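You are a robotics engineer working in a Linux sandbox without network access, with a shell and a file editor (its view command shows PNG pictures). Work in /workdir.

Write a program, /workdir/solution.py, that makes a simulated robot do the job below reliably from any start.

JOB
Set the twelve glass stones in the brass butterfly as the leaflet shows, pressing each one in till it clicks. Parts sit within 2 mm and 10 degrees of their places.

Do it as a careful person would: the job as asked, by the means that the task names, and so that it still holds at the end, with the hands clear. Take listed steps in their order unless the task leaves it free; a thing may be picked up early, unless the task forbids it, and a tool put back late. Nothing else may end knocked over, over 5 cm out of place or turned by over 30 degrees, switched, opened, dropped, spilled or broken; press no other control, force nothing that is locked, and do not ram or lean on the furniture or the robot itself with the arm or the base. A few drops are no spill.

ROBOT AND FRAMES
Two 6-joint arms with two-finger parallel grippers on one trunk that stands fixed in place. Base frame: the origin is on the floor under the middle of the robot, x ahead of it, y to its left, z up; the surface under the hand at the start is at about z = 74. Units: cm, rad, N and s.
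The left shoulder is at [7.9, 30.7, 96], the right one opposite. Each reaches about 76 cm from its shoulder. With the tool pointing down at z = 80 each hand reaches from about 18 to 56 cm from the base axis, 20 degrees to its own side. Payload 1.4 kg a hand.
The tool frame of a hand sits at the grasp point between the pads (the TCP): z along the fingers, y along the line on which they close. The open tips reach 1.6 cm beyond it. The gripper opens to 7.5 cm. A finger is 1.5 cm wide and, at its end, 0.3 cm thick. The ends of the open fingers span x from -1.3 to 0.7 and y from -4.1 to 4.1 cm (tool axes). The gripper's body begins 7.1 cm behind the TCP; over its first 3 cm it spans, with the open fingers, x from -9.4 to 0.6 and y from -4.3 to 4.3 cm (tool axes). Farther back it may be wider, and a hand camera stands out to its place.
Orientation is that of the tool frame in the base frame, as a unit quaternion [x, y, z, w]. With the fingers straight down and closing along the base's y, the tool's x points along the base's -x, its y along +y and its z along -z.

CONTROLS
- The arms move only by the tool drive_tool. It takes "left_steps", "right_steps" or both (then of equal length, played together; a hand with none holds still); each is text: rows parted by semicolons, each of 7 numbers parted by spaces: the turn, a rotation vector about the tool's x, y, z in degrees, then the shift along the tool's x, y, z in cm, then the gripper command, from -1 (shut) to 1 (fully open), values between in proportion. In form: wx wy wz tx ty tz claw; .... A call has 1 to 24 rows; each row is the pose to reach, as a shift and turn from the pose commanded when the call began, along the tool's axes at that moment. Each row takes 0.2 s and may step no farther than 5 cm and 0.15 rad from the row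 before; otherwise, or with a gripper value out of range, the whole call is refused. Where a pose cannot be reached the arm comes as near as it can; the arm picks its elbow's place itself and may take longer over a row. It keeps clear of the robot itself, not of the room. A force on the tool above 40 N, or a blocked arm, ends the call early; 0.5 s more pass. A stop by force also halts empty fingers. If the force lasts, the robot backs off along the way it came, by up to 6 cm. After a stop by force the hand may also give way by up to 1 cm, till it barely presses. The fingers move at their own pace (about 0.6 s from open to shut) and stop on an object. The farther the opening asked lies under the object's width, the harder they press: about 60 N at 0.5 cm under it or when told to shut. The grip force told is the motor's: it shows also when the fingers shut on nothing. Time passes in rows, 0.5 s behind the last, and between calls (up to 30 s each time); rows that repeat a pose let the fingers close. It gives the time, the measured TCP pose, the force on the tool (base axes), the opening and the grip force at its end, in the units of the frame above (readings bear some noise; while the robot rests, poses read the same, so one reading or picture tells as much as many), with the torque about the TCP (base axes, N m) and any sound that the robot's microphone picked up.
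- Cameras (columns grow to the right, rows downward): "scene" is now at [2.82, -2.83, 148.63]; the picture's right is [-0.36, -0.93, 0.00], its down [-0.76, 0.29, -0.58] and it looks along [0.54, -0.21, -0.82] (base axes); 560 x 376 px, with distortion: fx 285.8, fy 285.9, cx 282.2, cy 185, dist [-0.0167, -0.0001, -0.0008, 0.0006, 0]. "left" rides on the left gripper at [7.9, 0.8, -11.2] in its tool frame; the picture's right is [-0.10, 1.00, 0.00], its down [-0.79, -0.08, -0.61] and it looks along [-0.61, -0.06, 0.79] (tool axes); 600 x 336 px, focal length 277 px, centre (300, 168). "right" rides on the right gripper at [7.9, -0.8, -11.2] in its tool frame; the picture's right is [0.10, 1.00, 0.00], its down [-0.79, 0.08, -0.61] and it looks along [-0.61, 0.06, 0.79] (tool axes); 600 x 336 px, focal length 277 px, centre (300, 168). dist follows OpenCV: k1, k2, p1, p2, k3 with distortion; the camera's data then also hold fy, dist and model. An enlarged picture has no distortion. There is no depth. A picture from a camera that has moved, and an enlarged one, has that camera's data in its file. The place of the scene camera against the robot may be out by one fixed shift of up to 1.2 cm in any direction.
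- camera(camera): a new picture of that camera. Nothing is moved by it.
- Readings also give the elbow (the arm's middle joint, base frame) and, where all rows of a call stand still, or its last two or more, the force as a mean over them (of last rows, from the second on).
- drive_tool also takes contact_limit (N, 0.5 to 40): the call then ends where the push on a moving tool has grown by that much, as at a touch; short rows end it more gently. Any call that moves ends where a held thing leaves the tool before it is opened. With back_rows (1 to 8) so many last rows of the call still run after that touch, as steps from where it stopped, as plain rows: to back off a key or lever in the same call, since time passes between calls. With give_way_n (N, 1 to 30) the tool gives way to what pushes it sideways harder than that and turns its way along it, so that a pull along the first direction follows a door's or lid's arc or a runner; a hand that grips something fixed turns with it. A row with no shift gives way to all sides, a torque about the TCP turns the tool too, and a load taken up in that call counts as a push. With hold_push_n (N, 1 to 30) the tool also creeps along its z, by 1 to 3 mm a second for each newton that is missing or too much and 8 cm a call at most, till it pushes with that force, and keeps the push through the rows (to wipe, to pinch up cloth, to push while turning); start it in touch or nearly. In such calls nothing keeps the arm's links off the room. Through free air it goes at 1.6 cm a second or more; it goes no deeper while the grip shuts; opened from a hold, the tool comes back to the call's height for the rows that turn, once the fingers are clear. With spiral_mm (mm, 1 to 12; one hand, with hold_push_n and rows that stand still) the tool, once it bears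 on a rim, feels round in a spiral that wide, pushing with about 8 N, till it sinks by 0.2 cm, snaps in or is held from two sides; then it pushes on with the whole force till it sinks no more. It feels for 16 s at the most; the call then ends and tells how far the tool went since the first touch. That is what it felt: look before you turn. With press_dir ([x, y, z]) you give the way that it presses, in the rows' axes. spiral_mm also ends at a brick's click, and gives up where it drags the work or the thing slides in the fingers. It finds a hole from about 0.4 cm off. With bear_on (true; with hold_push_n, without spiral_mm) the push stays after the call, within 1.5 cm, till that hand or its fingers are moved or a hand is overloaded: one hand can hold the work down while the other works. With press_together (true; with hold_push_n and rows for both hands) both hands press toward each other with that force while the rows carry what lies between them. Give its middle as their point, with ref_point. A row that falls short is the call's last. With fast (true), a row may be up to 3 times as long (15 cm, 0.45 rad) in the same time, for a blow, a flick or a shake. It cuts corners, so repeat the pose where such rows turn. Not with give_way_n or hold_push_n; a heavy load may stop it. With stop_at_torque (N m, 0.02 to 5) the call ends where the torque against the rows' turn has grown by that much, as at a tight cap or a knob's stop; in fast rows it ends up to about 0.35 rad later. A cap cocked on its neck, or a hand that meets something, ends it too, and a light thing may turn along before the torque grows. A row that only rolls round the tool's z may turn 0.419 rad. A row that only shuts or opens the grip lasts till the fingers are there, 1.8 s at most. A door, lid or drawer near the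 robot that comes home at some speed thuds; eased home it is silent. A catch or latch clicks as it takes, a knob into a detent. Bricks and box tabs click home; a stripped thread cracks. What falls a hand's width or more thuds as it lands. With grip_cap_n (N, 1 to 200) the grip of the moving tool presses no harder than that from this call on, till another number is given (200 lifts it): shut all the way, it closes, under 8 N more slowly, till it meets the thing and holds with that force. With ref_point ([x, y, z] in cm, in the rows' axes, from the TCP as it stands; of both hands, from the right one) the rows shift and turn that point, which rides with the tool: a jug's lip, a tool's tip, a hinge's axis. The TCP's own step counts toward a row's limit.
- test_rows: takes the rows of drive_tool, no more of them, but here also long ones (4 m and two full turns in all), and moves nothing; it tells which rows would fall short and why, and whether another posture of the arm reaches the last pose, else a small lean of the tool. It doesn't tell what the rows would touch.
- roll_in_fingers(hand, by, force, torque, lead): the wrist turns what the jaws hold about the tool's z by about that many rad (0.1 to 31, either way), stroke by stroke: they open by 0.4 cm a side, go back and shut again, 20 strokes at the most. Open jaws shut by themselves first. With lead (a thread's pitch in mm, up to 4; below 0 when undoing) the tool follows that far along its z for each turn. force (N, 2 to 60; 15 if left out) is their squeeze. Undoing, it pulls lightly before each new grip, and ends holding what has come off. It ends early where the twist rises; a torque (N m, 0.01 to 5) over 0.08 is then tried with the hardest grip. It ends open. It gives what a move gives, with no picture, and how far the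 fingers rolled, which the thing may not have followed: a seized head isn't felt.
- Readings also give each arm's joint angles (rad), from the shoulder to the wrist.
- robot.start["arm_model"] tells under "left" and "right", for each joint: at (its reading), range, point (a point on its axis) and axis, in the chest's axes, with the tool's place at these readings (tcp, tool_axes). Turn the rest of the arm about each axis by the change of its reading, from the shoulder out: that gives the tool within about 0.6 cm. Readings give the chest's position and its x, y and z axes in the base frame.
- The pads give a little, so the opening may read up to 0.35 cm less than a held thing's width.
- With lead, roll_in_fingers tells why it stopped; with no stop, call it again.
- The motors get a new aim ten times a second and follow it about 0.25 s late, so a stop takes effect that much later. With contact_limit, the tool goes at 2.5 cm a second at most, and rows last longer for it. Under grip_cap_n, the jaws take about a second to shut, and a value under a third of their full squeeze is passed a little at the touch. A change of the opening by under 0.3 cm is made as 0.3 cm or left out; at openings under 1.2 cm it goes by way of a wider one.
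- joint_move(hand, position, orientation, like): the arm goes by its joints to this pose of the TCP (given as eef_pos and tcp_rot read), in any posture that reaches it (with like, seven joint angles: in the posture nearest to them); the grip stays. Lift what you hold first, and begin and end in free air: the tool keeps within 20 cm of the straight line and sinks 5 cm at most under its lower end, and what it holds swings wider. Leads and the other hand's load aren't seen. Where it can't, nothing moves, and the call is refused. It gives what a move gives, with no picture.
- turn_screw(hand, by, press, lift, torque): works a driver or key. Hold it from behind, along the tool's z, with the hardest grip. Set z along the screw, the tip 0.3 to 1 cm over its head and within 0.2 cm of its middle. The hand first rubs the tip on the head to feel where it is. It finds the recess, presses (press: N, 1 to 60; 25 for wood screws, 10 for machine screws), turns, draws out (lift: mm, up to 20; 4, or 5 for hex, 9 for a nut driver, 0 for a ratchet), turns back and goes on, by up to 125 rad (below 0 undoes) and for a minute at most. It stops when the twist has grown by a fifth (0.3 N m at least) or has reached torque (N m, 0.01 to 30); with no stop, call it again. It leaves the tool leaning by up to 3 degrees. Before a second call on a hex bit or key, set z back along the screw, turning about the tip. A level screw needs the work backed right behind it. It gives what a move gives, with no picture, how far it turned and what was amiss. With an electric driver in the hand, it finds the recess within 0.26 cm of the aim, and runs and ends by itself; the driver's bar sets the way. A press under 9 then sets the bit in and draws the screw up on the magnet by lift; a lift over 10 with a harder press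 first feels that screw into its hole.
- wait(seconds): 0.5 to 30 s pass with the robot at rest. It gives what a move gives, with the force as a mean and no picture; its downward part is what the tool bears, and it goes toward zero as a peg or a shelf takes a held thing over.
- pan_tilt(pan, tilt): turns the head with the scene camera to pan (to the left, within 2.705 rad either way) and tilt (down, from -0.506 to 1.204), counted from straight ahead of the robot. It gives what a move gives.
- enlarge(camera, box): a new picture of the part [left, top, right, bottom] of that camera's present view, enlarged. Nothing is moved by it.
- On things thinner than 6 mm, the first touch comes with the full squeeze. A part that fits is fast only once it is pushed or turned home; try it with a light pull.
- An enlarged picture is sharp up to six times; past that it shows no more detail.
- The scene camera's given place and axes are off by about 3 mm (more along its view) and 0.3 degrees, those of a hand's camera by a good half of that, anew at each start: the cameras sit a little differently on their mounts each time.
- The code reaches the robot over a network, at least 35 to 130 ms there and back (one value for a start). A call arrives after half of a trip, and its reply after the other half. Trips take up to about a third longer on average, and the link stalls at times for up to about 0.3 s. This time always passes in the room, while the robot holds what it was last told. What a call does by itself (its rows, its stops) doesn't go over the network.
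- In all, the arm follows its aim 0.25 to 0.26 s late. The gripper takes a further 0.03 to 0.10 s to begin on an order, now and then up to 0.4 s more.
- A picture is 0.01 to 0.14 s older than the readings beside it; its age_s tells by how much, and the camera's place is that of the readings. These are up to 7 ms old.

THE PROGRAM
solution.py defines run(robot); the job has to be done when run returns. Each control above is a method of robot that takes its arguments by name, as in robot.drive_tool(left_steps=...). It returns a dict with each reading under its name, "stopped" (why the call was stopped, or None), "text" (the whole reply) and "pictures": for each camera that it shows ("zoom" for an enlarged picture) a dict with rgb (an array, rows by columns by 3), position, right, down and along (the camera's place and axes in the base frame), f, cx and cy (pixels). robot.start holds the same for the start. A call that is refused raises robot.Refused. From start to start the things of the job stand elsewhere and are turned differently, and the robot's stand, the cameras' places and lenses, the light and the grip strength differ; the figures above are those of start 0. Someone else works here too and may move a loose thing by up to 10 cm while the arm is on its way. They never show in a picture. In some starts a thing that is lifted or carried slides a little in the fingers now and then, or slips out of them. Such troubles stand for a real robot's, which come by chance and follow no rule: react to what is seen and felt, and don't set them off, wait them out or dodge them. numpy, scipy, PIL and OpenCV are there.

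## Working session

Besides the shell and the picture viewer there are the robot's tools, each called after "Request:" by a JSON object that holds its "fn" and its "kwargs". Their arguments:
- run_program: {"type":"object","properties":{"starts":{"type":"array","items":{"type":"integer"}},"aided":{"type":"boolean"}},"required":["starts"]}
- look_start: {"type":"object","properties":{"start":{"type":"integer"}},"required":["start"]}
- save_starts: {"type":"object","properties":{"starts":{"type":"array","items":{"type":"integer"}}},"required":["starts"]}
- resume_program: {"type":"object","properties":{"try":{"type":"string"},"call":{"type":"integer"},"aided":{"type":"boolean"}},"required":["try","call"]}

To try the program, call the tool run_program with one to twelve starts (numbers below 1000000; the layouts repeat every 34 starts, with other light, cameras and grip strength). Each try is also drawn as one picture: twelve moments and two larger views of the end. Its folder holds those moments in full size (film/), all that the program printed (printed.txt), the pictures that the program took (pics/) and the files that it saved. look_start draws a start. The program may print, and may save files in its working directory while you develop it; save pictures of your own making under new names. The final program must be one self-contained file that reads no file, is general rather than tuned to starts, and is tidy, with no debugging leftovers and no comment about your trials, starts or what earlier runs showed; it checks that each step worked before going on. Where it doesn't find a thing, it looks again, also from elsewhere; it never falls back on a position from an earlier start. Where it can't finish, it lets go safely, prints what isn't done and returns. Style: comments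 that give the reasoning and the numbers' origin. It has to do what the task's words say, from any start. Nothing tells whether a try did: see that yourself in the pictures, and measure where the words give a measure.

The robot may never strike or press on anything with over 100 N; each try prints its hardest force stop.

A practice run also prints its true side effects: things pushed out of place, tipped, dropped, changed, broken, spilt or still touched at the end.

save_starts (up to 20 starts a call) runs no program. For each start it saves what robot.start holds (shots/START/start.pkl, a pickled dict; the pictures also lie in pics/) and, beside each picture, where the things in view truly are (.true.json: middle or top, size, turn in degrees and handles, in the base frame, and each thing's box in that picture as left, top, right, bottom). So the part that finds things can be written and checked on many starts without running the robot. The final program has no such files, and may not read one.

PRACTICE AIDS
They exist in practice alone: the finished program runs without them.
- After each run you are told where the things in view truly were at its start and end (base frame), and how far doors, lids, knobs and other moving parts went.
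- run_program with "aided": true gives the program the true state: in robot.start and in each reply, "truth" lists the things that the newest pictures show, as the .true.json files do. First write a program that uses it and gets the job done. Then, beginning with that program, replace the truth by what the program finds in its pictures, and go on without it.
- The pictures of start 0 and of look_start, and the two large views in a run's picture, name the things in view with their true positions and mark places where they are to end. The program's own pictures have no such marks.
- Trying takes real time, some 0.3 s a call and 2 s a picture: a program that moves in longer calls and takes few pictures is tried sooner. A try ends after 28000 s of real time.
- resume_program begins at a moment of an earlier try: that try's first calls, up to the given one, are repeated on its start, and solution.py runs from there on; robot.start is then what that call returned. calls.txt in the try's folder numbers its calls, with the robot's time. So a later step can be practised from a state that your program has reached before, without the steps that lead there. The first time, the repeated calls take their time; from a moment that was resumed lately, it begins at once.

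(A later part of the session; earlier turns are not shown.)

```bash
cd /workdir && cat fin.sh && sh fin.sh && wc solution.py && sed -n 1,330p solution.py
```

```text
cd /workdir; cat src/*.py | grep -v '^ *note(' > solution.py; python3 -c "import ast;ast.parse(open('solution.py').read())"
  1880  13543 101674 solution.py
"""Set the twelve glass stones in the brass butterfly in the leaflet's order, pressing each in till it clicks.

A bezel leaves its stone 0.05 cm of play, while the arms' readings err by millimetres and degrees. So:

1. With the arms aside, the scene camera charts the table: butterfly, loose stones, free ground, other things.
2. Each arm learns the errors of its joints from views of the butterfly.
3. A stone is looked at closely, taken, and looked at again in the fingers. One that lies badly or in the way
   is first put down elsewhere. A butterfly beyond easy reach is drawn nearer, and slid back at the end.
4. With stone and bezel seen in one picture, the stone is worked in corner first and pressed till it clicks.

Whenever a check fails, the hand puts down what it holds and the table is looked at afresh.
Units are cm, rad and N, with angles written in degrees where DEG follows.
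"""
import collections
import copy
import functools
import itertools

import cv2
import numpy as np
from scipy.interpolate import CubicSpline
from scipy.optimize import least_squares
from scipy.spatial.transform import Rotation

# ---------------------------------------------------------------- geometry

X, Y, Z = np.eye(3)
DEG = np.pi / 180


def rot(vector):
    return Rotation.from_rotvec(vector).as_matrix()


def rotvec(matrix):
    return Rotation.from_matrix(matrix).as_rotvec()


def norm(v):
    return np.linalg.norm(v, axis=-1)


def unit(v):
    return v / np.maximum(norm(v), 1e-9)[..., None]


def dot(a, b):
    return np.sum(a * b, -1)


def ramp(value, low, high):
    """0 at low, 1 at high, linear between."""
    return np.clip((value - low) / (high - low), 0, 1)


def lifted(points, height):
    """Plane points as space points."""
    return np.c_[points, np.broadcast_to(height, len(points))]


class Pose:
    """A rigid placement; calling it maps points from the thing's frame outward."""

    def __init__(self, R=np.eye(3), p=(0, 0, 0)):
        self.R, self.p = np.array(R, float), np.array(p, float)

    def __call__(self, points):
        return np.asarray(points) @ self.R.T + self.p

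    def __matmul__(self, other):
        return Pose(self.R @ other.R, self(other.p))

    @property
    def inv(self):
        return Pose(self.R.T, -self.p @ self.R)

    def moved(self, shift):
        return Pose(self.R, self.p + shift)

    def turned(self, vector, pivot):
        R = rot(vector)
        return Pose(R @ self.R, R @ (self.p - pivot) + pivot)


def angle(a, b):
    """By how much two poses are turned against each other."""
    return np.arccos(np.clip((np.sum(a.R * b.R) - 1) / 2, -1, 1))


def polygon(n, a, b):
    """n corners on an ellipse with these half axes, anticlockwise like all plans here."""
    t = 2 * np.pi * np.arange(n) / n
    return np.c_[a * np.cos(t), b * np.sin(t)]


def rectangle(a, b):
    return np.array([[a, -b], [a, b], [-a, b], [-a, -b]])


def side_normals(plan):
    d = unit(np.roll(plan, -1, 0) - plan)
    return np.c_[d[:, 1], -d[:, 0]]


def grown(plan, by):
    """The plan with each side moved outward."""
    n = side_normals(plan)
    m = np.roll(n, 1, 0)
    return plan + by * (n + m) / (1 + dot(n, m))[:, None]


# ---------------------------------------------------------------- the parts

# The kit's measures, all taken from close pictures of it.
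# The stones' outlines; round and oval ones are cut with 16 sides.
PLANS = {'black': rectangle(.65, 1.7), 'purple': polygon(16, .8, 1.3), 'blue': polygon(16, 1.4, 1.4),
         'pink': rectangle(.9, .9), 'red': polygon(16, .9, .9), 'green': polygon(6, 1.25, 1.25),
         'white': polygon(16, .712, .712)}
# The bezels' middles in the order of the leaflet's steps. The butterfly's frame lies on top of its plate,
# x towards the right wing's tip and y towards the head; the left wing mirrors the right.
SEATS = {'black': (0, -2.75), 'purple': (0, 2.27), 'blue': (5.22, 3.27), 'pink': (9.34, 6.28),
         'red': (9.34, 2.47), 'green': (4.43, -3.55), 'white': (6.84, -6.67)}
BEZELS = [(kind, np.array([side * x, y, 0])) for kind, (x, y) in SEATS.items()
          for side in ((-1, 1) if x else (1,))]
PLATE, RIM = .42, .30   # the plate's thickness, and the bezels' height over it
GAP, WALL = .05, .17    # a bezel's play round its stone, and its wall's thickness
# What is engraved on the right wing: a line 0.26 cm inside the plate's edge, from tail to head, and five veins.
BORDER = np.array([
    (0, -6.42), (.35, -6.03), (.71, -5.07), (.81, -4.85), (1.21, -4.65), (1.47, -4.73), (1.7, -5.02),
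    (2.44, -6.31), (3.78, -7.9), (4.72, -8.57), (6.06, -9.04), (7.01, -8.98), (7.88, -8.54),
    (8.71, -7.73), (9.27, -6.24), (9.18, -4.74), (8.5, -3.05), (7.41, -1.86), (6.65, -1.37),
    (6.29, -1.18), (6.08, -1.02), (6.12, -.43), (6.64, -.21), (7.89, .07), (9.3, .46), (10.23, .89),
    (11.35, 2.2), (11.72, 3.46), (11.9, 5.53), (11.65, 7.49), (11.07, 8.5), (10.03, 8.89),
    (8.68, 8.83), (7.08, 8.38), (4.67, 7.11), (2.55, 5.15), (1.84, 4.02), (1.56, 3.65), (1.13, 3.6),
    (.64, 4.58), (.45, 5.46), (.66, 5.87), (.47, 6.58), (0, 6.76)])
VEINS = np.array([[(1.6, 2.65), (4.02, 6.06), (7.64, 7.67)], [(6.86, 3.87), (8.54, 4.36), (11.05, 4.37)],
                  [(1.85, .26), (5.99, .75), (9.85, .86)], [(1.85, -.76), (5.53, -1.55), (8.34, -3.96)],
                  [(2, -4.35), (3.62, -6.57), (5.66, -8.29)]])


# ---------------------------------------------------------------- pictures and edge fitting

class View:
    """A picture without distortion and the camera that took it."""

    def __init__(self, picture):
        self.rgb = np.asarray(picture['rgb'], np.float32)
        u, _, v = np.linalg.svd(np.stack([picture[k] for k in ('right', 'down', 'along')], 1))
        self.pose = Pose(u @ v, picture['position'])
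        self.f = picture['f']
        self.centre = np.array([picture['cx'], picture['cy']]) - .5   # whole numbers at pixel middles
        self.size = np.array(self.rgb.shape[1::-1])
        self.ground = np.percentile(self.rgb[::8, ::8].max(-1), 60)   # the brightness of what fills most of it

    def project(self, points):
        local = self.pose.inv(points)
        return self.centre + self.f * local[..., :2] / np.maximum(local[..., 2:], .1)

    def on_level(self, pixel, height):
        """The point at this height that the pixel shows."""
        ray = self.pose.R @ np.r_[(pixel - self.centre) / self.f, 1]
        return self.pose.p + ray * (height - self.pose.p[2]) / min(ray[2], -.05)

    def scale(self, points):
        """Pixels per cm at these points."""
        return self.f / np.maximum(self.pose.inv(points)[..., 2], 1)

    def holds(self, pixels, margin=3):
        return np.all((pixels > margin) & (pixels < self.size - 1 - margin), -1)

    def sample(self, pixels):
        pixels = pixels.astype(np.float32)
        return cv2.remap(self.rgb, pixels[..., 0], pixels[..., 1], cv2.INTER_LINEAR,
                         borderMode=cv2.BORDER_REPLICATE)


class Scan:
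    """Colour profiles across model edges, and the place along each where the edge really is.

    A profile runs the way of towards and has ten samples to the reach (cm) within which the edge is sought.
    It is averaged over 0.14 cm of the edge's length against the grain.
    """

    STEPS = np.arange(-15, 16)

    def __init__(self, view, pose, points, tangents, towards, reach):
        self.view, self.points = view, points
        self.pixels = view.project(pose(points))
        along = unit(view.project(pose(points + .01 * tangents)) - self.pixels)
        across = np.c_[-along[:, 1], along[:, 0]]
        way = view.project(pose(points + .01 * towards)) - self.pixels
        self.across = across * np.where(dot(way, across) < 0, -1, 1)[:, None]
        scale = view.scale(pose(points))
        self.step = np.maximum(reach * scale, 3) / 10   # edges are blurred over some 3 pixels
        grid = self.pixels[:, None] + (self.STEPS * self.step[:, None])[..., None] * self.across[:, None]
        spread = (np.maximum(1, .07 * scale)[:, None] * along)[:, None]
        self.colours = sum(view.sample(grid + k * spread) for k in (-1, -.5, 0, .5, 1)) / 5

    @staticmethod
    def rise(values):
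        """The step in a profile at each of its 27 inner samples."""
        return (values[:, 4:] + values[:, 3:-1] - values[:, 1:-3] - values[:, :-4]) / 2

    def choose(self, response, merit):
        """Take the peak of response with the most merit (0 to 1); nearer ones are favoured."""
        middle = response[:, 1:-1]
        peak = (middle >= response[:, 2:]) & (middle > response[:, :-2])
        steps = self.STEPS[3:-3]
        j = np.argmax(peak * merit[:, 1:-1] * np.exp(-.5 * (steps / 9) ** 2), 1)
        i = np.arange(len(j))
        a, b, c = response[i, j], response[i, j + 1], response[i, j + 2]   # a parabola through these tops the peak
        offset = (steps[j] + peak[i, j] * .5 * (a - c) / np.minimum(a - 2 * b + c, -1e-6)) * self.step
        self.found = self.pixels + offset[:, None] * self.across
        self.weight = merit[i, j + 1] * peak[i, j] * self.view.holds(self.found)
        self.merit, self.sigma = merit, np.maximum(4 * self.step, .7)
        return self

    def misses(self, pose):
        """How many pixels each found edge lies beside the model's."""
        return dot(self.found - self.view.project(pose(self.points)), self.across)

    def agreement(self, pose):
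        """For each point, 1 if a clear edge lies right on the model's, falling to 0 otherwise."""
        return self.weight / (1 + (self.misses(pose) / self.sigma) ** 2)


def align(scans, pose, prior, firmness, pivot):
    """Robust Gauss-Newton steps that lay the model's edges on the found ones.

    firmness is the inverse covariance of the prior: turns, then shifts of the model's point pivot.
    """
    for _ in range(3):
        centre = pose(pivot)
        H = firmness.copy()
        g = firmness @ np.r_[rotvec(prior.R @ pose.R.T), prior(pivot) - centre]
        for scan in scans:
            view, points, miss = scan.view, pose(scan.points), scan.misses(pose)
            local = view.pose.inv(points)
            slope = np.c_[scan.across, -dot(scan.across, local[:, :2]) / local[:, 2]]
            slope = (view.f / local[:, 2:] * slope) @ view.pose.R.T
            J = np.c_[np.cross(points - centre, slope), slope]
            weight = scan.weight / (scan.sigma * (1 + (miss / scan.sigma) ** 2)) ** 2
            H += J.T @ (J * weight[:, None])
            g += J.T @ (weight * miss)
        step = np.linalg.solve(H, g)
        pose = pose.turned(step[:3], centre).moved(step[3:])
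    return pose


def firm(turn, shift):
    """A prior from its standard deviations (one or three of each)."""
    return np.diag(1 / np.r_[np.ones(3) * turn, np.ones(3) * shift] ** 2)


# ---------------------------------------------------------------- seeing the butterfly

def brassness(rgb):
    """About 0.7 on brass, 0.25 on the bead board, 0.1 or less on the table and on stones."""
    low = np.minimum(rgb[..., 0], rgb[..., 1])
    return (low - rgb[..., 2]) / (low + 15)


class Butterfly:
    """The edges of the butterfly in its own frame: outline, engraved lines and bezel walls."""

    OUTLINE, LINE, BEZEL = range(3)

    def __init__(self):
        loop = np.r_[BORDER, BORDER[-2:0:-1] * [-1, 1], BORDER[:1]]
        length = np.r_[0, np.cumsum(norm(np.diff(loop, axis=0)))]
        curve = CubicSpline(length, loop, bc_type='periodic')
        t = np.linspace(0, length[-1], 400, endpoint=False)   # a point every 0.25 cm, as on the veins
        self.outward = unit(curve(t, 1)) @ [[0, -1], [1, 0]]
        self.outline = curve(t) + .26 * self.outward
        lines, across = [curve(t)], [self.outward]
        for vein in np.r_[VEINS, VEINS * [-1, 1]]:
            for a, b in zip(vein, vein[1:]):
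                lines.append(np.linspace(a, b, int(norm(b - a) / .25))[1:-1])
                across.append(np.tile(unit(b - a) @ [[0, -1], [1, 0]], (len(lines[-1]), 1)))
        self.lines, self.across = np.concatenate(lines), np.concatenate(across)
        self.walls = []
        for kind, seat in BEZELS:
            inner = grown(PLANS[kind], GAP) + seat[:2]
            count = -(-24 // len(inner))   # points to a side, for 24 or more round each bezel
            share = ((np.arange(count) + .5) / count)[:, None]
            faces = [(plan[:, None] * (1 - share) + np.roll(plan, -1, 0)[:, None] * share).reshape(-1, 2)
                     for plan in (inner, grown(inner, WALL))]
            self.walls.append((inner, *faces, np.repeat(side_normals(inner), count, 0)))

    def edges(self, eye, fine):
        """Points, plane normals, ways to the brighter side and sorts of the edges seen from eye.

        Lines and bezels lie only 0.3 cm or so apart, so they count only once the search is that fine.
        """
        parts = []

        def add(sort, points, height, normals, towards, keep=slice(None)):
            parts.append([a[keep] for a in (lifted(points, height), normals, towards,
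                                            np.full(len(points), sort))])

        # The plate's edge is rounded: its silhouette lies low on the near side, high on the far.
        near = dot(unit(eye[:2] - self.outline), self.outward)
        add(self.OUTLINE, self.outline, -.17 - .1 * near, self.outward, lifted(-self.outward, 0))
        if fine:
            add(self.LINE, self.lines, 0, self.across, lifted(self.across, 0))
            for plan, inner, outer, normals in self.walls:
                # A wall shows as a dark band: its outer face on the near side, its inner on the far.
                near = dot(eye[:2] - outer, normals) > 0
                foot = np.where(near[:, None], outer, inner)
                over = foot + (eye[:2] - foot) * RIM / eye[2]
                wide = np.abs(dot(over - foot, normals)) > .05   # a narrower band is lost in the blur
                sides = side_normals(plan)
                clear = near | np.all(over @ sides.T < dot(sides, plan) - .03, 1)
                up = np.tile(Z, (len(foot), 1))
                add(self.BEZEL, foot, RIM, normals, up, wide)
                add(self.BEZEL, foot, 0, normals, -up, wide & clear)
        return [np.concatenate(a) for a in zip(*parts)]

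    def scan(self, view, pose, reach):
        """Seek the outline as a step in brassness, lines as dips in light and walls as steps in light."""
        points, normals, towards, sort = self.edges(pose.inv(view.pose.p), reach < .3)
        keep = view.holds(view.project(pose(points)), -reach * 20) & (view.pose.inv(pose(points))[:, 2] > 4)
        if not keep.any():
            return None
        sort = sort[keep, None]
        scan = Scan(view, pose, points[keep], np.cross(Z, lifted(normals[keep], 0)), towards[keep], reach)
        brass, light = brassness(scan.colours), np.log(scan.colours[..., 0] + 15)
        before, after = brass[:, :-4], brass[:, 4:]
        # The black fingers against brass must not pass for the outline.
        lit = scan.colours[:, :-4].min(-1) > .3 * scan.colours[:, 4:, 1]
```

```bash
cd /workdir && sed -n 330,760p solution.py
```

```text
        lit = scan.colours[:, :-4].min(-1) > .3 * scan.colours[:, 4:, 1]
        outline = Scan.rise(np.clip(brass, .1, .65)) / .55 * lit * (after > .35)
        sides = np.pad(light, ((0, 0), (2, 2)), 'edge')
        line = 4 * (np.minimum(sides[:, :-8], sides[:, 8:]) - light[:, 2:-2])
        response = np.where(sort == self.LINE, line, 2 * Scan.rise(light))
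        merit = ramp(response, .06, .5) * (np.minimum(before, after) > .35)
        response = np.where(sort == self.LINE, -light[:, 2:-2], response)
        # The rounded outline is the least exact of the three, so it has little say at the end.
        return scan.choose(np.where(sort == self.OUTLINE, outline, response),
                           np.where(sort == self.OUTLINE, ramp(outline, .1, .4) * (.3 if reach < .2 else 1), merit))

    def fit(self, views, pose, reaches, firmness, pivot=np.zeros(3)):
        """The pose that suits the views, sought within ever smaller reaches, and how many edge points agree."""
        prior, scans = pose, []
        for reach in reaches:
            scans = [s for s in (self.scan(view, pose, reach) for view in views) if s]
            pose = align(scans, pose, prior, firmness, pivot)
        return pose, sum(s.agreement(pose).sum() for s in scans)


# ---------------------------------------------------------------- seeing the stones

# Every stone has the same profile, measured in close pictures: (height, share of the full plan).
TALL = 1.4
TIERS = [(0, .88), (.14, 1), (.98, 1), (1.23, .84), (TALL, .56)]
MIDDLE = Z * TALL / 2
OVER = Pose(rot(np.pi * X), TALL * Z)   # a stone turned onto its crown
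# Hue and its spread (degrees), then the saturations between which a pixel comes to count as coloured.
# They are read off pictures of the stones, and kept wide for the cameras' colour casts.
HUES = {'blue': (222, 32, .2, .4), 'purple': (290, 40, .15, .3), 'pink': (343, 26, .18, .3),
        'red': (0, 20, .4, .55), 'green': (120, 55, .18, .33)}


def likeness(kind, rgb, ground):
    """How much each pixel looks like this kind of stone (0 to 1); ground is the surroundings' brightness."""
    hue, strength, value = np.moveaxis(cv2.cvtColor(np.float32(rgb), cv2.COLOR_RGB2HSV), -1, 0)
    if kind == 'black':
        return ramp(value / ground, .7, .45) * ramp(strength, .75, .5)
    if kind == 'white':
        return ramp(strength, .5, .3) * ramp(value / ground, .4, .7)
    middle, width, pale, strong = HUES[kind]
    return ramp(np.abs((hue - middle + 180) % 360 - 180), width, .6 * width) * ramp(strength, pale, strong)


def contrast(rgb):
    """Colours on a log scale, so that a step counts alike in light and shade; the offset tames the grain."""
    return 1.36 * np.log(rgb + 60)


class Shape:
    """A stone's shape, its origin in the middle of its flat foot, and the ways to find it in a view.

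    Glass takes on the look of its surroundings, so the pose comes from the edges between facets.
    """

    def __init__(self, kind):
        self.kind, self.plan = kind, PLANS[kind]
        n = len(self.plan)
        self.period = 2 * np.pi / (2 if kind in ('black', 'purple') else n)
        self.twins = [Pose(rot(Z * turn)) for turn in np.arange(0, 6.28, self.period)]
        self.corners = np.concatenate([lifted(self.plan * size, z) for z, size in TIERS])
        self.radius = norm(self.plan).max()
        # Where the pads can take it: across opposite sides; the oval only across its two axes.
        self.sides = lifted(side_normals(rectangle(1, 1) if kind == 'purple' else self.plan), 0)
        top = len(self.corners) - n
        faces = [list(range(n))[::-1], list(range(top, top + n))]   # foot and crown, then the facets between
        faces += [[t + i, t + (i + 1) % n, t + n + (i + 1) % n, t + n + i]
                  for t in range(0, top, n) for i in range(n)]
        a, b, c = self.corners[[f[:3] for f in faces]].transpose(1, 0, 2)
        self.normals = unit(np.cross(b - a, c - a))
        self.levels = dot(self.normals, a)
        edges = {}
        for k, face in enumerate(faces):
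            for ends in zip(face, face[1:] + face[:1]):
                edges.setdefault(tuple(sorted(ends)), []).append(k)
        self.ends, self.faces = self.corners[list(edges)], np.array(list(edges.values()))
        span = self.ends[:, 1] - self.ends[:, 0]
        counts = np.maximum(np.round(norm(span) / .28), 1).astype(int)   # one on the smallest stone's sides
        self.edge = np.repeat(np.arange(len(span)), counts)
        share = np.concatenate([(np.arange(k) + .5) / k for k in counts])
        self.points = self.ends[self.edge, 0] + share[:, None] * span[self.edge]
        self.tangents = unit(span)[self.edge]

    def width(self, direction):
        return np.ptp(self.corners @ direction)

    def facing(self, eye):
        """For each edge, how many of its two faces look at eye: 1 on the silhouette, 2 inside it."""
        return (self.normals @ eye > self.levels)[self.faces].sum(1)

    def scan(self, view, pose, reach, shown):
        """Seek steps in colour; on the silhouette those count most that have the stone's colour only inside."""
        seen = self.facing(pose.inv(view.pose.p))[self.edge]
        keep = (seen == 1 if reach > .2 else seen > 0) & shown   # from afar, inner edges only mislead
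        outward = self.normals[self.faces[self.edge[keep]]].sum(1)
        scan = Scan(view, pose, self.points[keep], self.tangents[keep], outward, reach)
        scan.silhouette = seen[keep] == 1
        step = norm(Scan.rise(contrast(scan.colours)))
        like = likeness(self.kind, scan.colours, view.ground)
        inside = np.maximum.accumulate(like[:, ::-1], 1)[:, ::-1]
        bounds = .5 + .5 * inside[:, :-4] - .4 * like[:, 4:] * (self.kind != 'white')
        return scan.choose(step, ramp(step, .02, .2) ** .5 * np.where(scan.silhouette[:, None], bounds, .6))

    def fit(self, view, pose, reaches, firmness, shown=True):
        """The pose near this one that suits the view, and a score: about 1 if true, under 0.4 by chance.

        The score is the edge strength right on the model's edges less that beside them.
        """
        prior = pose
        for reach in reaches:
            pose = align([self.scan(view, pose, reach, shown)], pose, prior, firmness, MIDDLE)
        scan = self.scan(view, pose, .12, shown)
        merit = np.maximum(scan.merit[:, 1:-1], .8 * np.maximum(scan.merit[:, 2:], scan.merit[:, :-2]))
        gain = merit[:, 12] - merit[:, np.r_[4:9, 16:21]].mean(1)
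        return pose, np.sum(gain * view.holds(scan.pixels)) / max(scan.silhouette.sum(), 8)

    def colour(self, view, pose):
        """How much of the stone's inner part, lying like this, has the stone's colour."""
        pixels = view.project(pose(self.points * .8 + MIDDLE * .2))
        return likeness(self.kind, view.sample(pixels[None]), view.ground).mean()

    def rated(self, view, fit):
        """Black shows few edges of its own, so a fit is marked down where it takes in the ground beside it."""
        return fit[0], fit[1] * (ramp(self.colour(view, fit[0]), 0, .9) if self.kind == 'black' else 1)

    def refit(self, view, pose):
        """The pose and score in a new view, whose place may be some millimetres out against the last one's."""
        shifts = np.random.default_rng(0).normal(0, .2, (12, 3))
        fits = [self.fit(view, pose, (.4, .3, .2, .12, .08, .06), firm(.08, .5))]
        fits += [self.fit(view, pose.moved(shift), (.2, .12, .08, .06), firm(.04, .3)) for shift in shifts]
        return max((self.rated(view, fit) for fit in fits), key=lambda fit: fit[1] + .1 * (fit[0] is fits[0][0]))

    def attitudes(self):
        """Orientations by their tilt, close enough together for a fit to do the rest.

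        Most stones lie upright or lean on a rim or edge, so small tilts are covered most finely.
        """
        turns = np.linspace(0, self.period, round(self.period / (11 * DEG)), endpoint=False)
        for tilt, count in ((0, 1), (16, 6), (32, 10), (50, 12), (70, 14), (90, 20), (135, 8), (180, 1)):
            yield [rot(Z * heading) @ rot(Y * tilt * DEG) @ rot(Z * turn)
                   for heading in np.linspace(0, 2 * np.pi, count, endpoint=False) for turn in turns]

    def template(self, view, pose, zoom):
        """The stone as edge directions and area, drawn round its middle with zoom times the view's scale."""
        half = int((self.radius + .8) * view.scale(pose(MIDDLE)) * zoom)
        image = np.zeros((2 * half + 1, 2 * half + 1, 3), np.float32)
        ends = (view.project(pose(self.ends)) - view.project(pose(MIDDLE))) * zoom + half
        seen = self.facing(pose.inv(view.pose.p))
        d = ends[:, 1] - ends[:, 0]
        doubled = 2 * np.arctan2(d[:, 0], -d[:, 1])
        for sort, weight in ((2, .25), (1, 1)):   # inner edges are fainter than the silhouette
            for (a, b), t in zip(np.int32(ends[seen == sort] * 16), doubled[seen == sort]):
                cv2.line(image, a, b, (weight * np.cos(t), weight * np.sin(t), 0), 1, cv2.LINE_8, 4)
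        area = np.zeros(image.shape[:2], np.float32)
        cv2.fillConvexPoly(area, cv2.convexHull(np.int32(ends.reshape(-1, 2) * 16)), 1, cv2.LINE_8, 4)
        ring = cv2.dilate(area, np.ones((5, 5))) - area
        image[..., :2] /= norm(d[seen == 1]).sum()
        image[..., 2] = (area / area.sum() - ring / ring.sum()) * (.3 if self.kind == 'white' else 1)
        return image

    def evidence(self, rgb):
        """What templates are matched with: the direction (doubled) of colour edges, and the likeness."""
        smooth = cv2.GaussianBlur(contrast(rgb), (0, 0), .8)
        gx, gy = (cv2.Sobel(smooth, -1, *axes) / 8 for axes in ((1, 0), (0, 1)))
        power = dot(gx, gx) + dot(gy, gy) + .03 ** 2   # slopes under 0.03 are grain
        return np.dstack([(dot(gx, gx) - dot(gy, gy)) / power, 2 * dot(gx, gy) / power,
                          likeness(self.kind, rgb, np.percentile(rgb.max(-1), 60))]).astype(np.float32)

    def guesses(self, view, near, within, fineness):
        """The three best template matches of each tilt, at fineness pixels a cm."""
        pixel, zoom = view.project(near), fineness / view.scale(near)
        side = 2 * int((within + self.radius + .85) * fineness) + 3
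        warp = np.c_[np.eye(2) * zoom, side // 2 - pixel * zoom]
        evidence = self.evidence(cv2.warpAffine(cv2.GaussianBlur(view.rgb, (0, 0), .35 / zoom), warp,
                                                (side, side), borderMode=cv2.BORDER_REPLICATE))
        for attitudes in self.attitudes():
            matches = []
            for R in attitudes:
                template = self.template(view, Pose(R, near - R @ MIDDLE), zoom)
                match = cv2.matchTemplate(evidence, template, cv2.TM_CCORR)
                _, best, _, place = cv2.minMaxLoc(match)
                middle = view.on_level(pixel + (np.array(place) - len(match) // 2) / zoom, near[2])
                matches.append((best, Pose(R, middle - R @ MIDDLE)))
            yield from (pose for _, pose in sorted(matches, key=lambda match: -match[0])[:3])

    def find(self, view, near, within):
        """The pose and score of a stone whose middle is within so many cm of near, however it lies.

        Reflections make many false fits, so the best ones are shaken and turned over to see if they hold.
        """
        def rank(fit):   # upright is the likeliest, which settles a near tie
            return -fit[1] - .03 * (fit[0].R[2, 2] > .995)

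        fits, chance, loose = [], np.random.default_rng(0), firm(.15, [1, 1, .5])
        for fineness in (12, 20):
            for pose in self.guesses(view, near, within, fineness):
                fits += [self.rated(view, self.fit(view, pose, reaches, loose))
                         for reaches in ((.3, .21, .15, .1, .07), (.15, .1, .07))]
            for i in range(40):
                pose = sorted(fits, key=rank)[chance.integers(1 + (40 - i) // 5)][0]
                if i % 5 == 4:
                    pose = pose @ Pose(rot(np.pi * (X, Y)[i % 2]), TALL * Z)
                pose = pose.turned(chance.normal(0, .1, 3), pose(MIDDLE))
                pose = pose.moved(view.pose.R @ chance.normal(0, [.07, .07, .5]))
                fits.append(self.rated(view, self.fit(view, pose, (.18, .12, .08, .07), loose)))
            near, within = min(fits, key=rank)[0](MIDDLE), .35
        return min(fits, key=rank)

    def identify(self, view, near, within):
        """How sure the best reading is, and its pose: it has to beat both chance and itself turned over.

        Chance does better for white, whose colour is also that of the table, of paper and of the candles.
        """
        pose, score = self.find(view, near, within)
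        rival = max(.65 if self.kind == 'white' else .4, self.refit(view, pose @ OVER)[1])
        return score - rival, pose


# ---------------------------------------------------------------- seeing the fingers

TIP = np.array([.65, 0, 1.6])   # the corner of the finger's end on the camera's side (tool frame)


def see_fingers(views, width):
    """The tool's true pose in the frame of these hand views, from the dark outline of the fingertips.

    The outline, as measured in the hand's pictures, is each finger's slanting back and its end. Only a shift
    is sought, of about the 0.2 cm by which a camera may sit off its given place; a turn passes for the wrist's.
    """
    points, tangents, outward = [], [], []
    for side in (-1, 1):
        back = np.linspace([TIP[0], width / 2 + .31, 1.2], [TIP[0], width / 2 + .66, -1.1], 12)
        end = np.linspace([TIP[0], width / 2 + .06, 1.39], [TIP[0], width / 2 + .18, 1.39], 6)
        for line, out in ((back, side * Y), (end, Z)):
            points += list(line * [1, side, 1])
            tangents += [unit(line[1] - line[0]) * [1, side, 1]] * len(line)
            outward += [out] * len(line)
    pose = Pose()
    for reach in (.5, .4, .3, .15, .1):
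        scans = [Scan(view, pose, *map(np.array, (points, tangents, outward)), reach) for view in views]
        for scan in scans:
            light = scan.colours.mean(-1)
            step = Scan.rise(light)
            scan.choose(step, ramp(step / (light[:, :-4] + 20), .1, .6))
        pose = align(scans, pose, Pose(), firm(.001, .25), TIP)
    return pose


# ---------------------------------------------------------------- seeing the table as a whole

FINE = 6   # cells a cm; the smallest stone is then 8 cells wide
# The chart covers what the hands can reach on the table before the robot.
CORNER = np.array([12, -58])
CELLS = CORNER + np.stack(np.meshgrid(np.arange(70 * FINE), np.arange(104 * FINE), indexing='ij'), -1) / FINE
BOARD, BOARD_DEPTH = .8, 11.5   # the bead board's thickness, and its flat top from front to back


def disc(radius):
    """A round brush for the chart."""
    side = 2 * int(radius * FINE) + 1
    return cv2.getStructuringElement(cv2.MORPH_ELLIPSE, (side, side))


def paint(chart, outline, value):
    cv2.fillPoly(chart, [np.int32((outline[:, 1::-1] - CORNER[::-1]) * FINE * 16)], value, cv2.LINE_8, 4)
    return chart


def read_chart(chart, points):
    index = np.clip(np.int32((points[..., :2] - CORNER) * FINE + .5), 0, np.array(chart.shape[:2]) - 1)
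    return chart[index[..., 0], index[..., 1]]


def from_above(views, height):
    """The level at this height, each cell taken from the view that shows it best; black where none does."""
    points = np.dstack([CELLS, np.full(CELLS.shape[:2], height)])
    rgb, best = np.zeros(points.shape, np.float32), np.zeros(points.shape[:2])
    for view in views:
        pixels = view.project(points)
        fineness = view.scale(points) * view.holds(pixels, 5)
        better = fineness > best
        rgb[better], best[better] = view.sample(pixels)[better], fineness[better]
    return rgb


class Chart:
    """The table from above: masks of its top, the bare part, the bead board and the other things."""

    def __init__(self, views, level, outline):
        self.level = level
        wings = paint(np.zeros(CELLS.shape[:2], np.uint8), outline, 1)
        rgb = from_above(views, level + BOARD / 2)
        self.find_surfaces(rgb, wings)
        self.brass = cv2.erode(wings, disc(.7))
        self.bare = self.table | self.board | cv2.dilate(wings, disc(.5))
        # The table's top runs from its near edge to the back of the chart.
        hull = cv2.convexHull(np.float32(np.r_[CELLS[self.bare > 0], CELLS[-1]]))[:, 0]
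        self.top = paint(np.zeros_like(wings), hull, 1)
        # Whatever is thicker than a stone with its shadow is another thing, and so is all that hangs on it.
        rest = cv2.morphologyEx(cv2.erode(self.top, disc(1)) & ~self.bare, cv2.MORPH_OPEN, disc(.35))
        labels = cv2.connectedComponents(rest)[1]
        self.things = np.uint8(np.isin(labels, labels[cv2.erode(rest, disc(2.2)) > 0]))
        # Up to 2 cm of a thing's border are only its shadow: as grey as the table, but darker.
        tint = np.log((rgb + 1) / self.grey)
        shade, ground = np.uint8((np.ptp(tint, axis=-1) < .15) & (np.abs(tint[..., 1] + .4) < .5)), self.table
        for _ in range(2 * FINE):
            ground = ground | cv2.dilate(ground, disc(1 / FINE)) & shade
        solid = cv2.morphologyEx(self.things & ~ground, cv2.MORPH_CLOSE, disc(.35))
        # From outside in, a thing is a tray's or box's edge (2 cm high), then as tall as the candles
        # (7.4 cm). Only the leaflets, which reach to the back, stand taller.
        inside = cv2.distanceTransform(cv2.morphologyEx(solid, cv2.MORPH_OPEN, disc(1.5)), cv2.DIST_L2, 5) / FINE
        self.heights = np.float32(np.interp(inside, [0, .2, 1.3, 1.6], [0, 2, 2, 8]))
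        self.heights[(inside > 0) & np.isin(labels, labels[-2 * FINE])] = 30

    def find_surfaces(self, rgb, wings):
        """Table and board are even patches between edges.

        The table is the largest patch that is nearly grey, with others of its colour; paper is brighter,
        and the board is both brighter and yellower.
        """
        smooth = cv2.GaussianBlur(contrast(cv2.medianBlur(rgb, 5)), (0, 0), 1)
        edge = np.sqrt(sum(dot(g, g) for g in (cv2.Sobel(smooth, -1, *axes) / 8 for axes in ((1, 0), (0, 1)))))
        # Slopes under 0.03 are grain, and what is darker than 70 is the robot or not seen at all.
        even = cv2.morphologyEx(np.uint8((edge < .03) & (rgb.max(-1) > 70)), cv2.MORPH_OPEN, disc(.5))
        _, labels, stats, _ = cv2.connectedComponentsWithStats(even, connectivity=4)
        patches = [(labels == i, np.median(rgb[labels == i], 0)) for i in np.argsort(-stats[1:, -1]) + 1
                   if stats[i, -1] > 2 * FINE ** 2]
        self.grey = next((colour for _, colour in patches if colour.min() > .75 * colour.max()), np.full(3, 150.))
        table, scraps, board = np.zeros((3, *even.shape), np.uint8)
        for mask, colour in patches:
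            red, green, blue = np.log(colour / self.grey)
            area = mask.sum() / FINE ** 2   # cm2; a sheet or a box's flap may be grey too, but is smaller
            if abs(red - blue) < .08 and abs(green - blue) < .06 and -.3 < green < .1:
                (table if area > 200 else scraps)[mask] = 1
            elif .13 < red - blue < .45 and .08 < green - blue < .3 and red > 0 and area > 150:
                # The robot's own front may hide the board's near part, so it is drawn from its far side.
                a, b = sorted(cv2.boxPoints(cv2.minAreaRect(np.float32(CELLS[mask]))), key=lambda p: p[0])[2:]
                depth = unit(a - b)[::-1] * [1, -1] * np.sign(b[1] - a[1]) * (BOARD_DEPTH - .5)
                paint(board, np.array([a, b, b + depth, a + depth]), 1)
        # Scraps count only where the board or the butterfly can have cut them off.
        table |= scraps & (cv2.dilate(board, disc(6)) | cv2.dilate(wings, disc(2)))
        self.table, self.board = cv2.dilate(table, disc(.35)), cv2.dilate(board, disc(.35))

    def blobs(self, views):
        """Places that stand out like a stone, as (strength from 0 to 1, kind, place), the strongest first."""
        rgb = from_above(views, self.level + 1) * self.grey.mean() / self.grey
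        weight = self.table + np.float32(1e-3)
        light, cover = (cv2.GaussianBlur(np.float32(a), (0, 0), 4 * FINE) for a in (rgb.min(-1) * weight, weight))
        ground = light / cover   # the bare table's brightness round each cell
        # A stone has bare ground round it, unlike its picture in the leaflet or a figure on the tray.
        room = cv2.filter2D(np.float32(self.bare), -1, disc(4) / disc(4).sum()) > .25
        trust = np.where(self.things, .5, 1) * room * cv2.dilate(self.top, disc(1))
        found = []
        for kind, plan in PLANS.items():
            like = np.float32(likeness(kind, rgb, self.grey.mean()))
            if kind == 'white':
                # On the table only its brightness tells it from the ground; on brass its lack of colour does.
                like *= np.maximum(ramp(rgb.min(-1) / np.maximum(ground, 1), 1.05, 1.25), self.brass)
            # The colour has to fill the stone's middle and be missing 0.7 cm outside it.
            core, radius = disc(.7 * norm(plan).mean() ** .5), norm(plan).max()
            ring = disc(radius + .7 + 4 / FINE) - np.pad(disc(radius + .7), 4)
            strength = cv2.filter2D(like, -1, core / core.sum()) - 2 * cv2.filter2D(like, -1, ring / ring.sum())
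            strength = cv2.GaussianBlur(strength, (0, 0), .25 * FINE)
            peaks = (strength * trust > .2) & (strength == cv2.dilate(strength, disc(1.3)))
            found += [(value, kind, place) for value, place in zip((strength * trust)[peaks], CELLS[peaks])]
        # One place holds one stone. Pale colours and highlights also look white, so white yields to them.
        kept = []
        for blob in sorted(found, key=lambda blob: -blob[0] * (.5 if blob[1] == 'white' else 1)):
            if all(norm(blob[2] - other[2]) > 1.3 for other in kept):
                kept.append(blob)
        return sorted(kept, key=lambda blob: -blob[0])


def hand_points(closed, opening):
    """Points on the fingers, wherever they are between these widths.

    A finger is a wedge, 1.2 cm wide and 0.3 cm thick at its end, that widens at 45 degrees away from the camera.
    """
    fingers = []
    for back in (0, .4, .8, 1.3, 2, 3, 4.2, 5.6, 7.1):
        for x in np.linspace(TIP[0], -.55 - 1.02 * back, 3 + int(back)):
            fingers += [(x, side * y / 2, TIP[2] - back) for side in (-1, 1)
                        for y in (closed, opening, opening + .6 + .3 * back)]
    return np.array(fingers)


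# The gripper's body as the robot's data give it, with the wrist behind it, and the camera as a ball.
# The leans at which the hand meets the table give 1 cm more on the body's far side and 1.8 cm round the lens.
HAND_BODY = np.array([(x, y, z) for x in np.linspace(-10.4, .6, 5) for y in np.linspace(-4.3, 4.3, 5)
                      for z in (-7.1, -10.1, -14, -19)]
                     + [np.array([7.9, 0, -11.2]) + 1.8 * np.array([np.cos(t) * r, 2 * y, np.sin(t) * r])
                        for t in np.arange(0, 6.2, np.pi / 6) for y, r in ((-.7, .85), (0, 1), (.7, .85))])


class Relief:
    """Heights over the chart: as seen, widened for the doubt about where things stand, and only the sure ones.

    That doubt is 0.55 cm at the fingers; 1.4 cm are kept for the body, whose shape is known less well.
    """

    def __init__(self, known, guessed):
        self.exact = np.maximum(known, guessed)
        self.near, self.wide = cv2.dilate(self.exact, disc(.55)), cv2.dilate(self.exact, disc(1.4))
        self.sure = np.maximum(known, cv2.erode(guessed, disc(1)))

    def cost(self, pose, fingers):
        """What it costs to have the hand here: nothing with room to spare, infinity if it would touch."""
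        fingers, body = pose(fingers), pose(HAND_BODY)
        sure, tight, roomy = (fingers[:, 2] - read_chart(chart, fingers)
                              for chart in (self.sure, self.exact, self.near))
        above = self.room(body)
        if sure.min() < .1 or above < .3:
            return np.inf
        return (2 * ramp(roomy.min(), .15, -.1) + ramp(tight.min(), .2, .1) + 3 * np.sum(tight < .1) ** .5
                + ramp(above, 1.5, .3))

    def room(self, points):
        return (points[:, 2] - read_chart(self.wide, points)).min()

    def error(self, points):
        """How much too high the points of a stone must have been measured, given that it rests on something."""
        most, least = ((points[:, 2] - read_chart(chart, points)).min()
                       for chart in (cv2.erode(self.sure, disc(.55)), self.near))
        return np.clip(np.clip(0, least, most), -1, 1)


# ---------------------------------------------------------------- an arm

def hand_turn(heading, lean):
    """Fingers down, leaning out along heading (the camera's side goes down), closing across it."""
    return rot(Z * heading) @ rot(-Y * lean) @ np.diag([-1., 1, -1])
```

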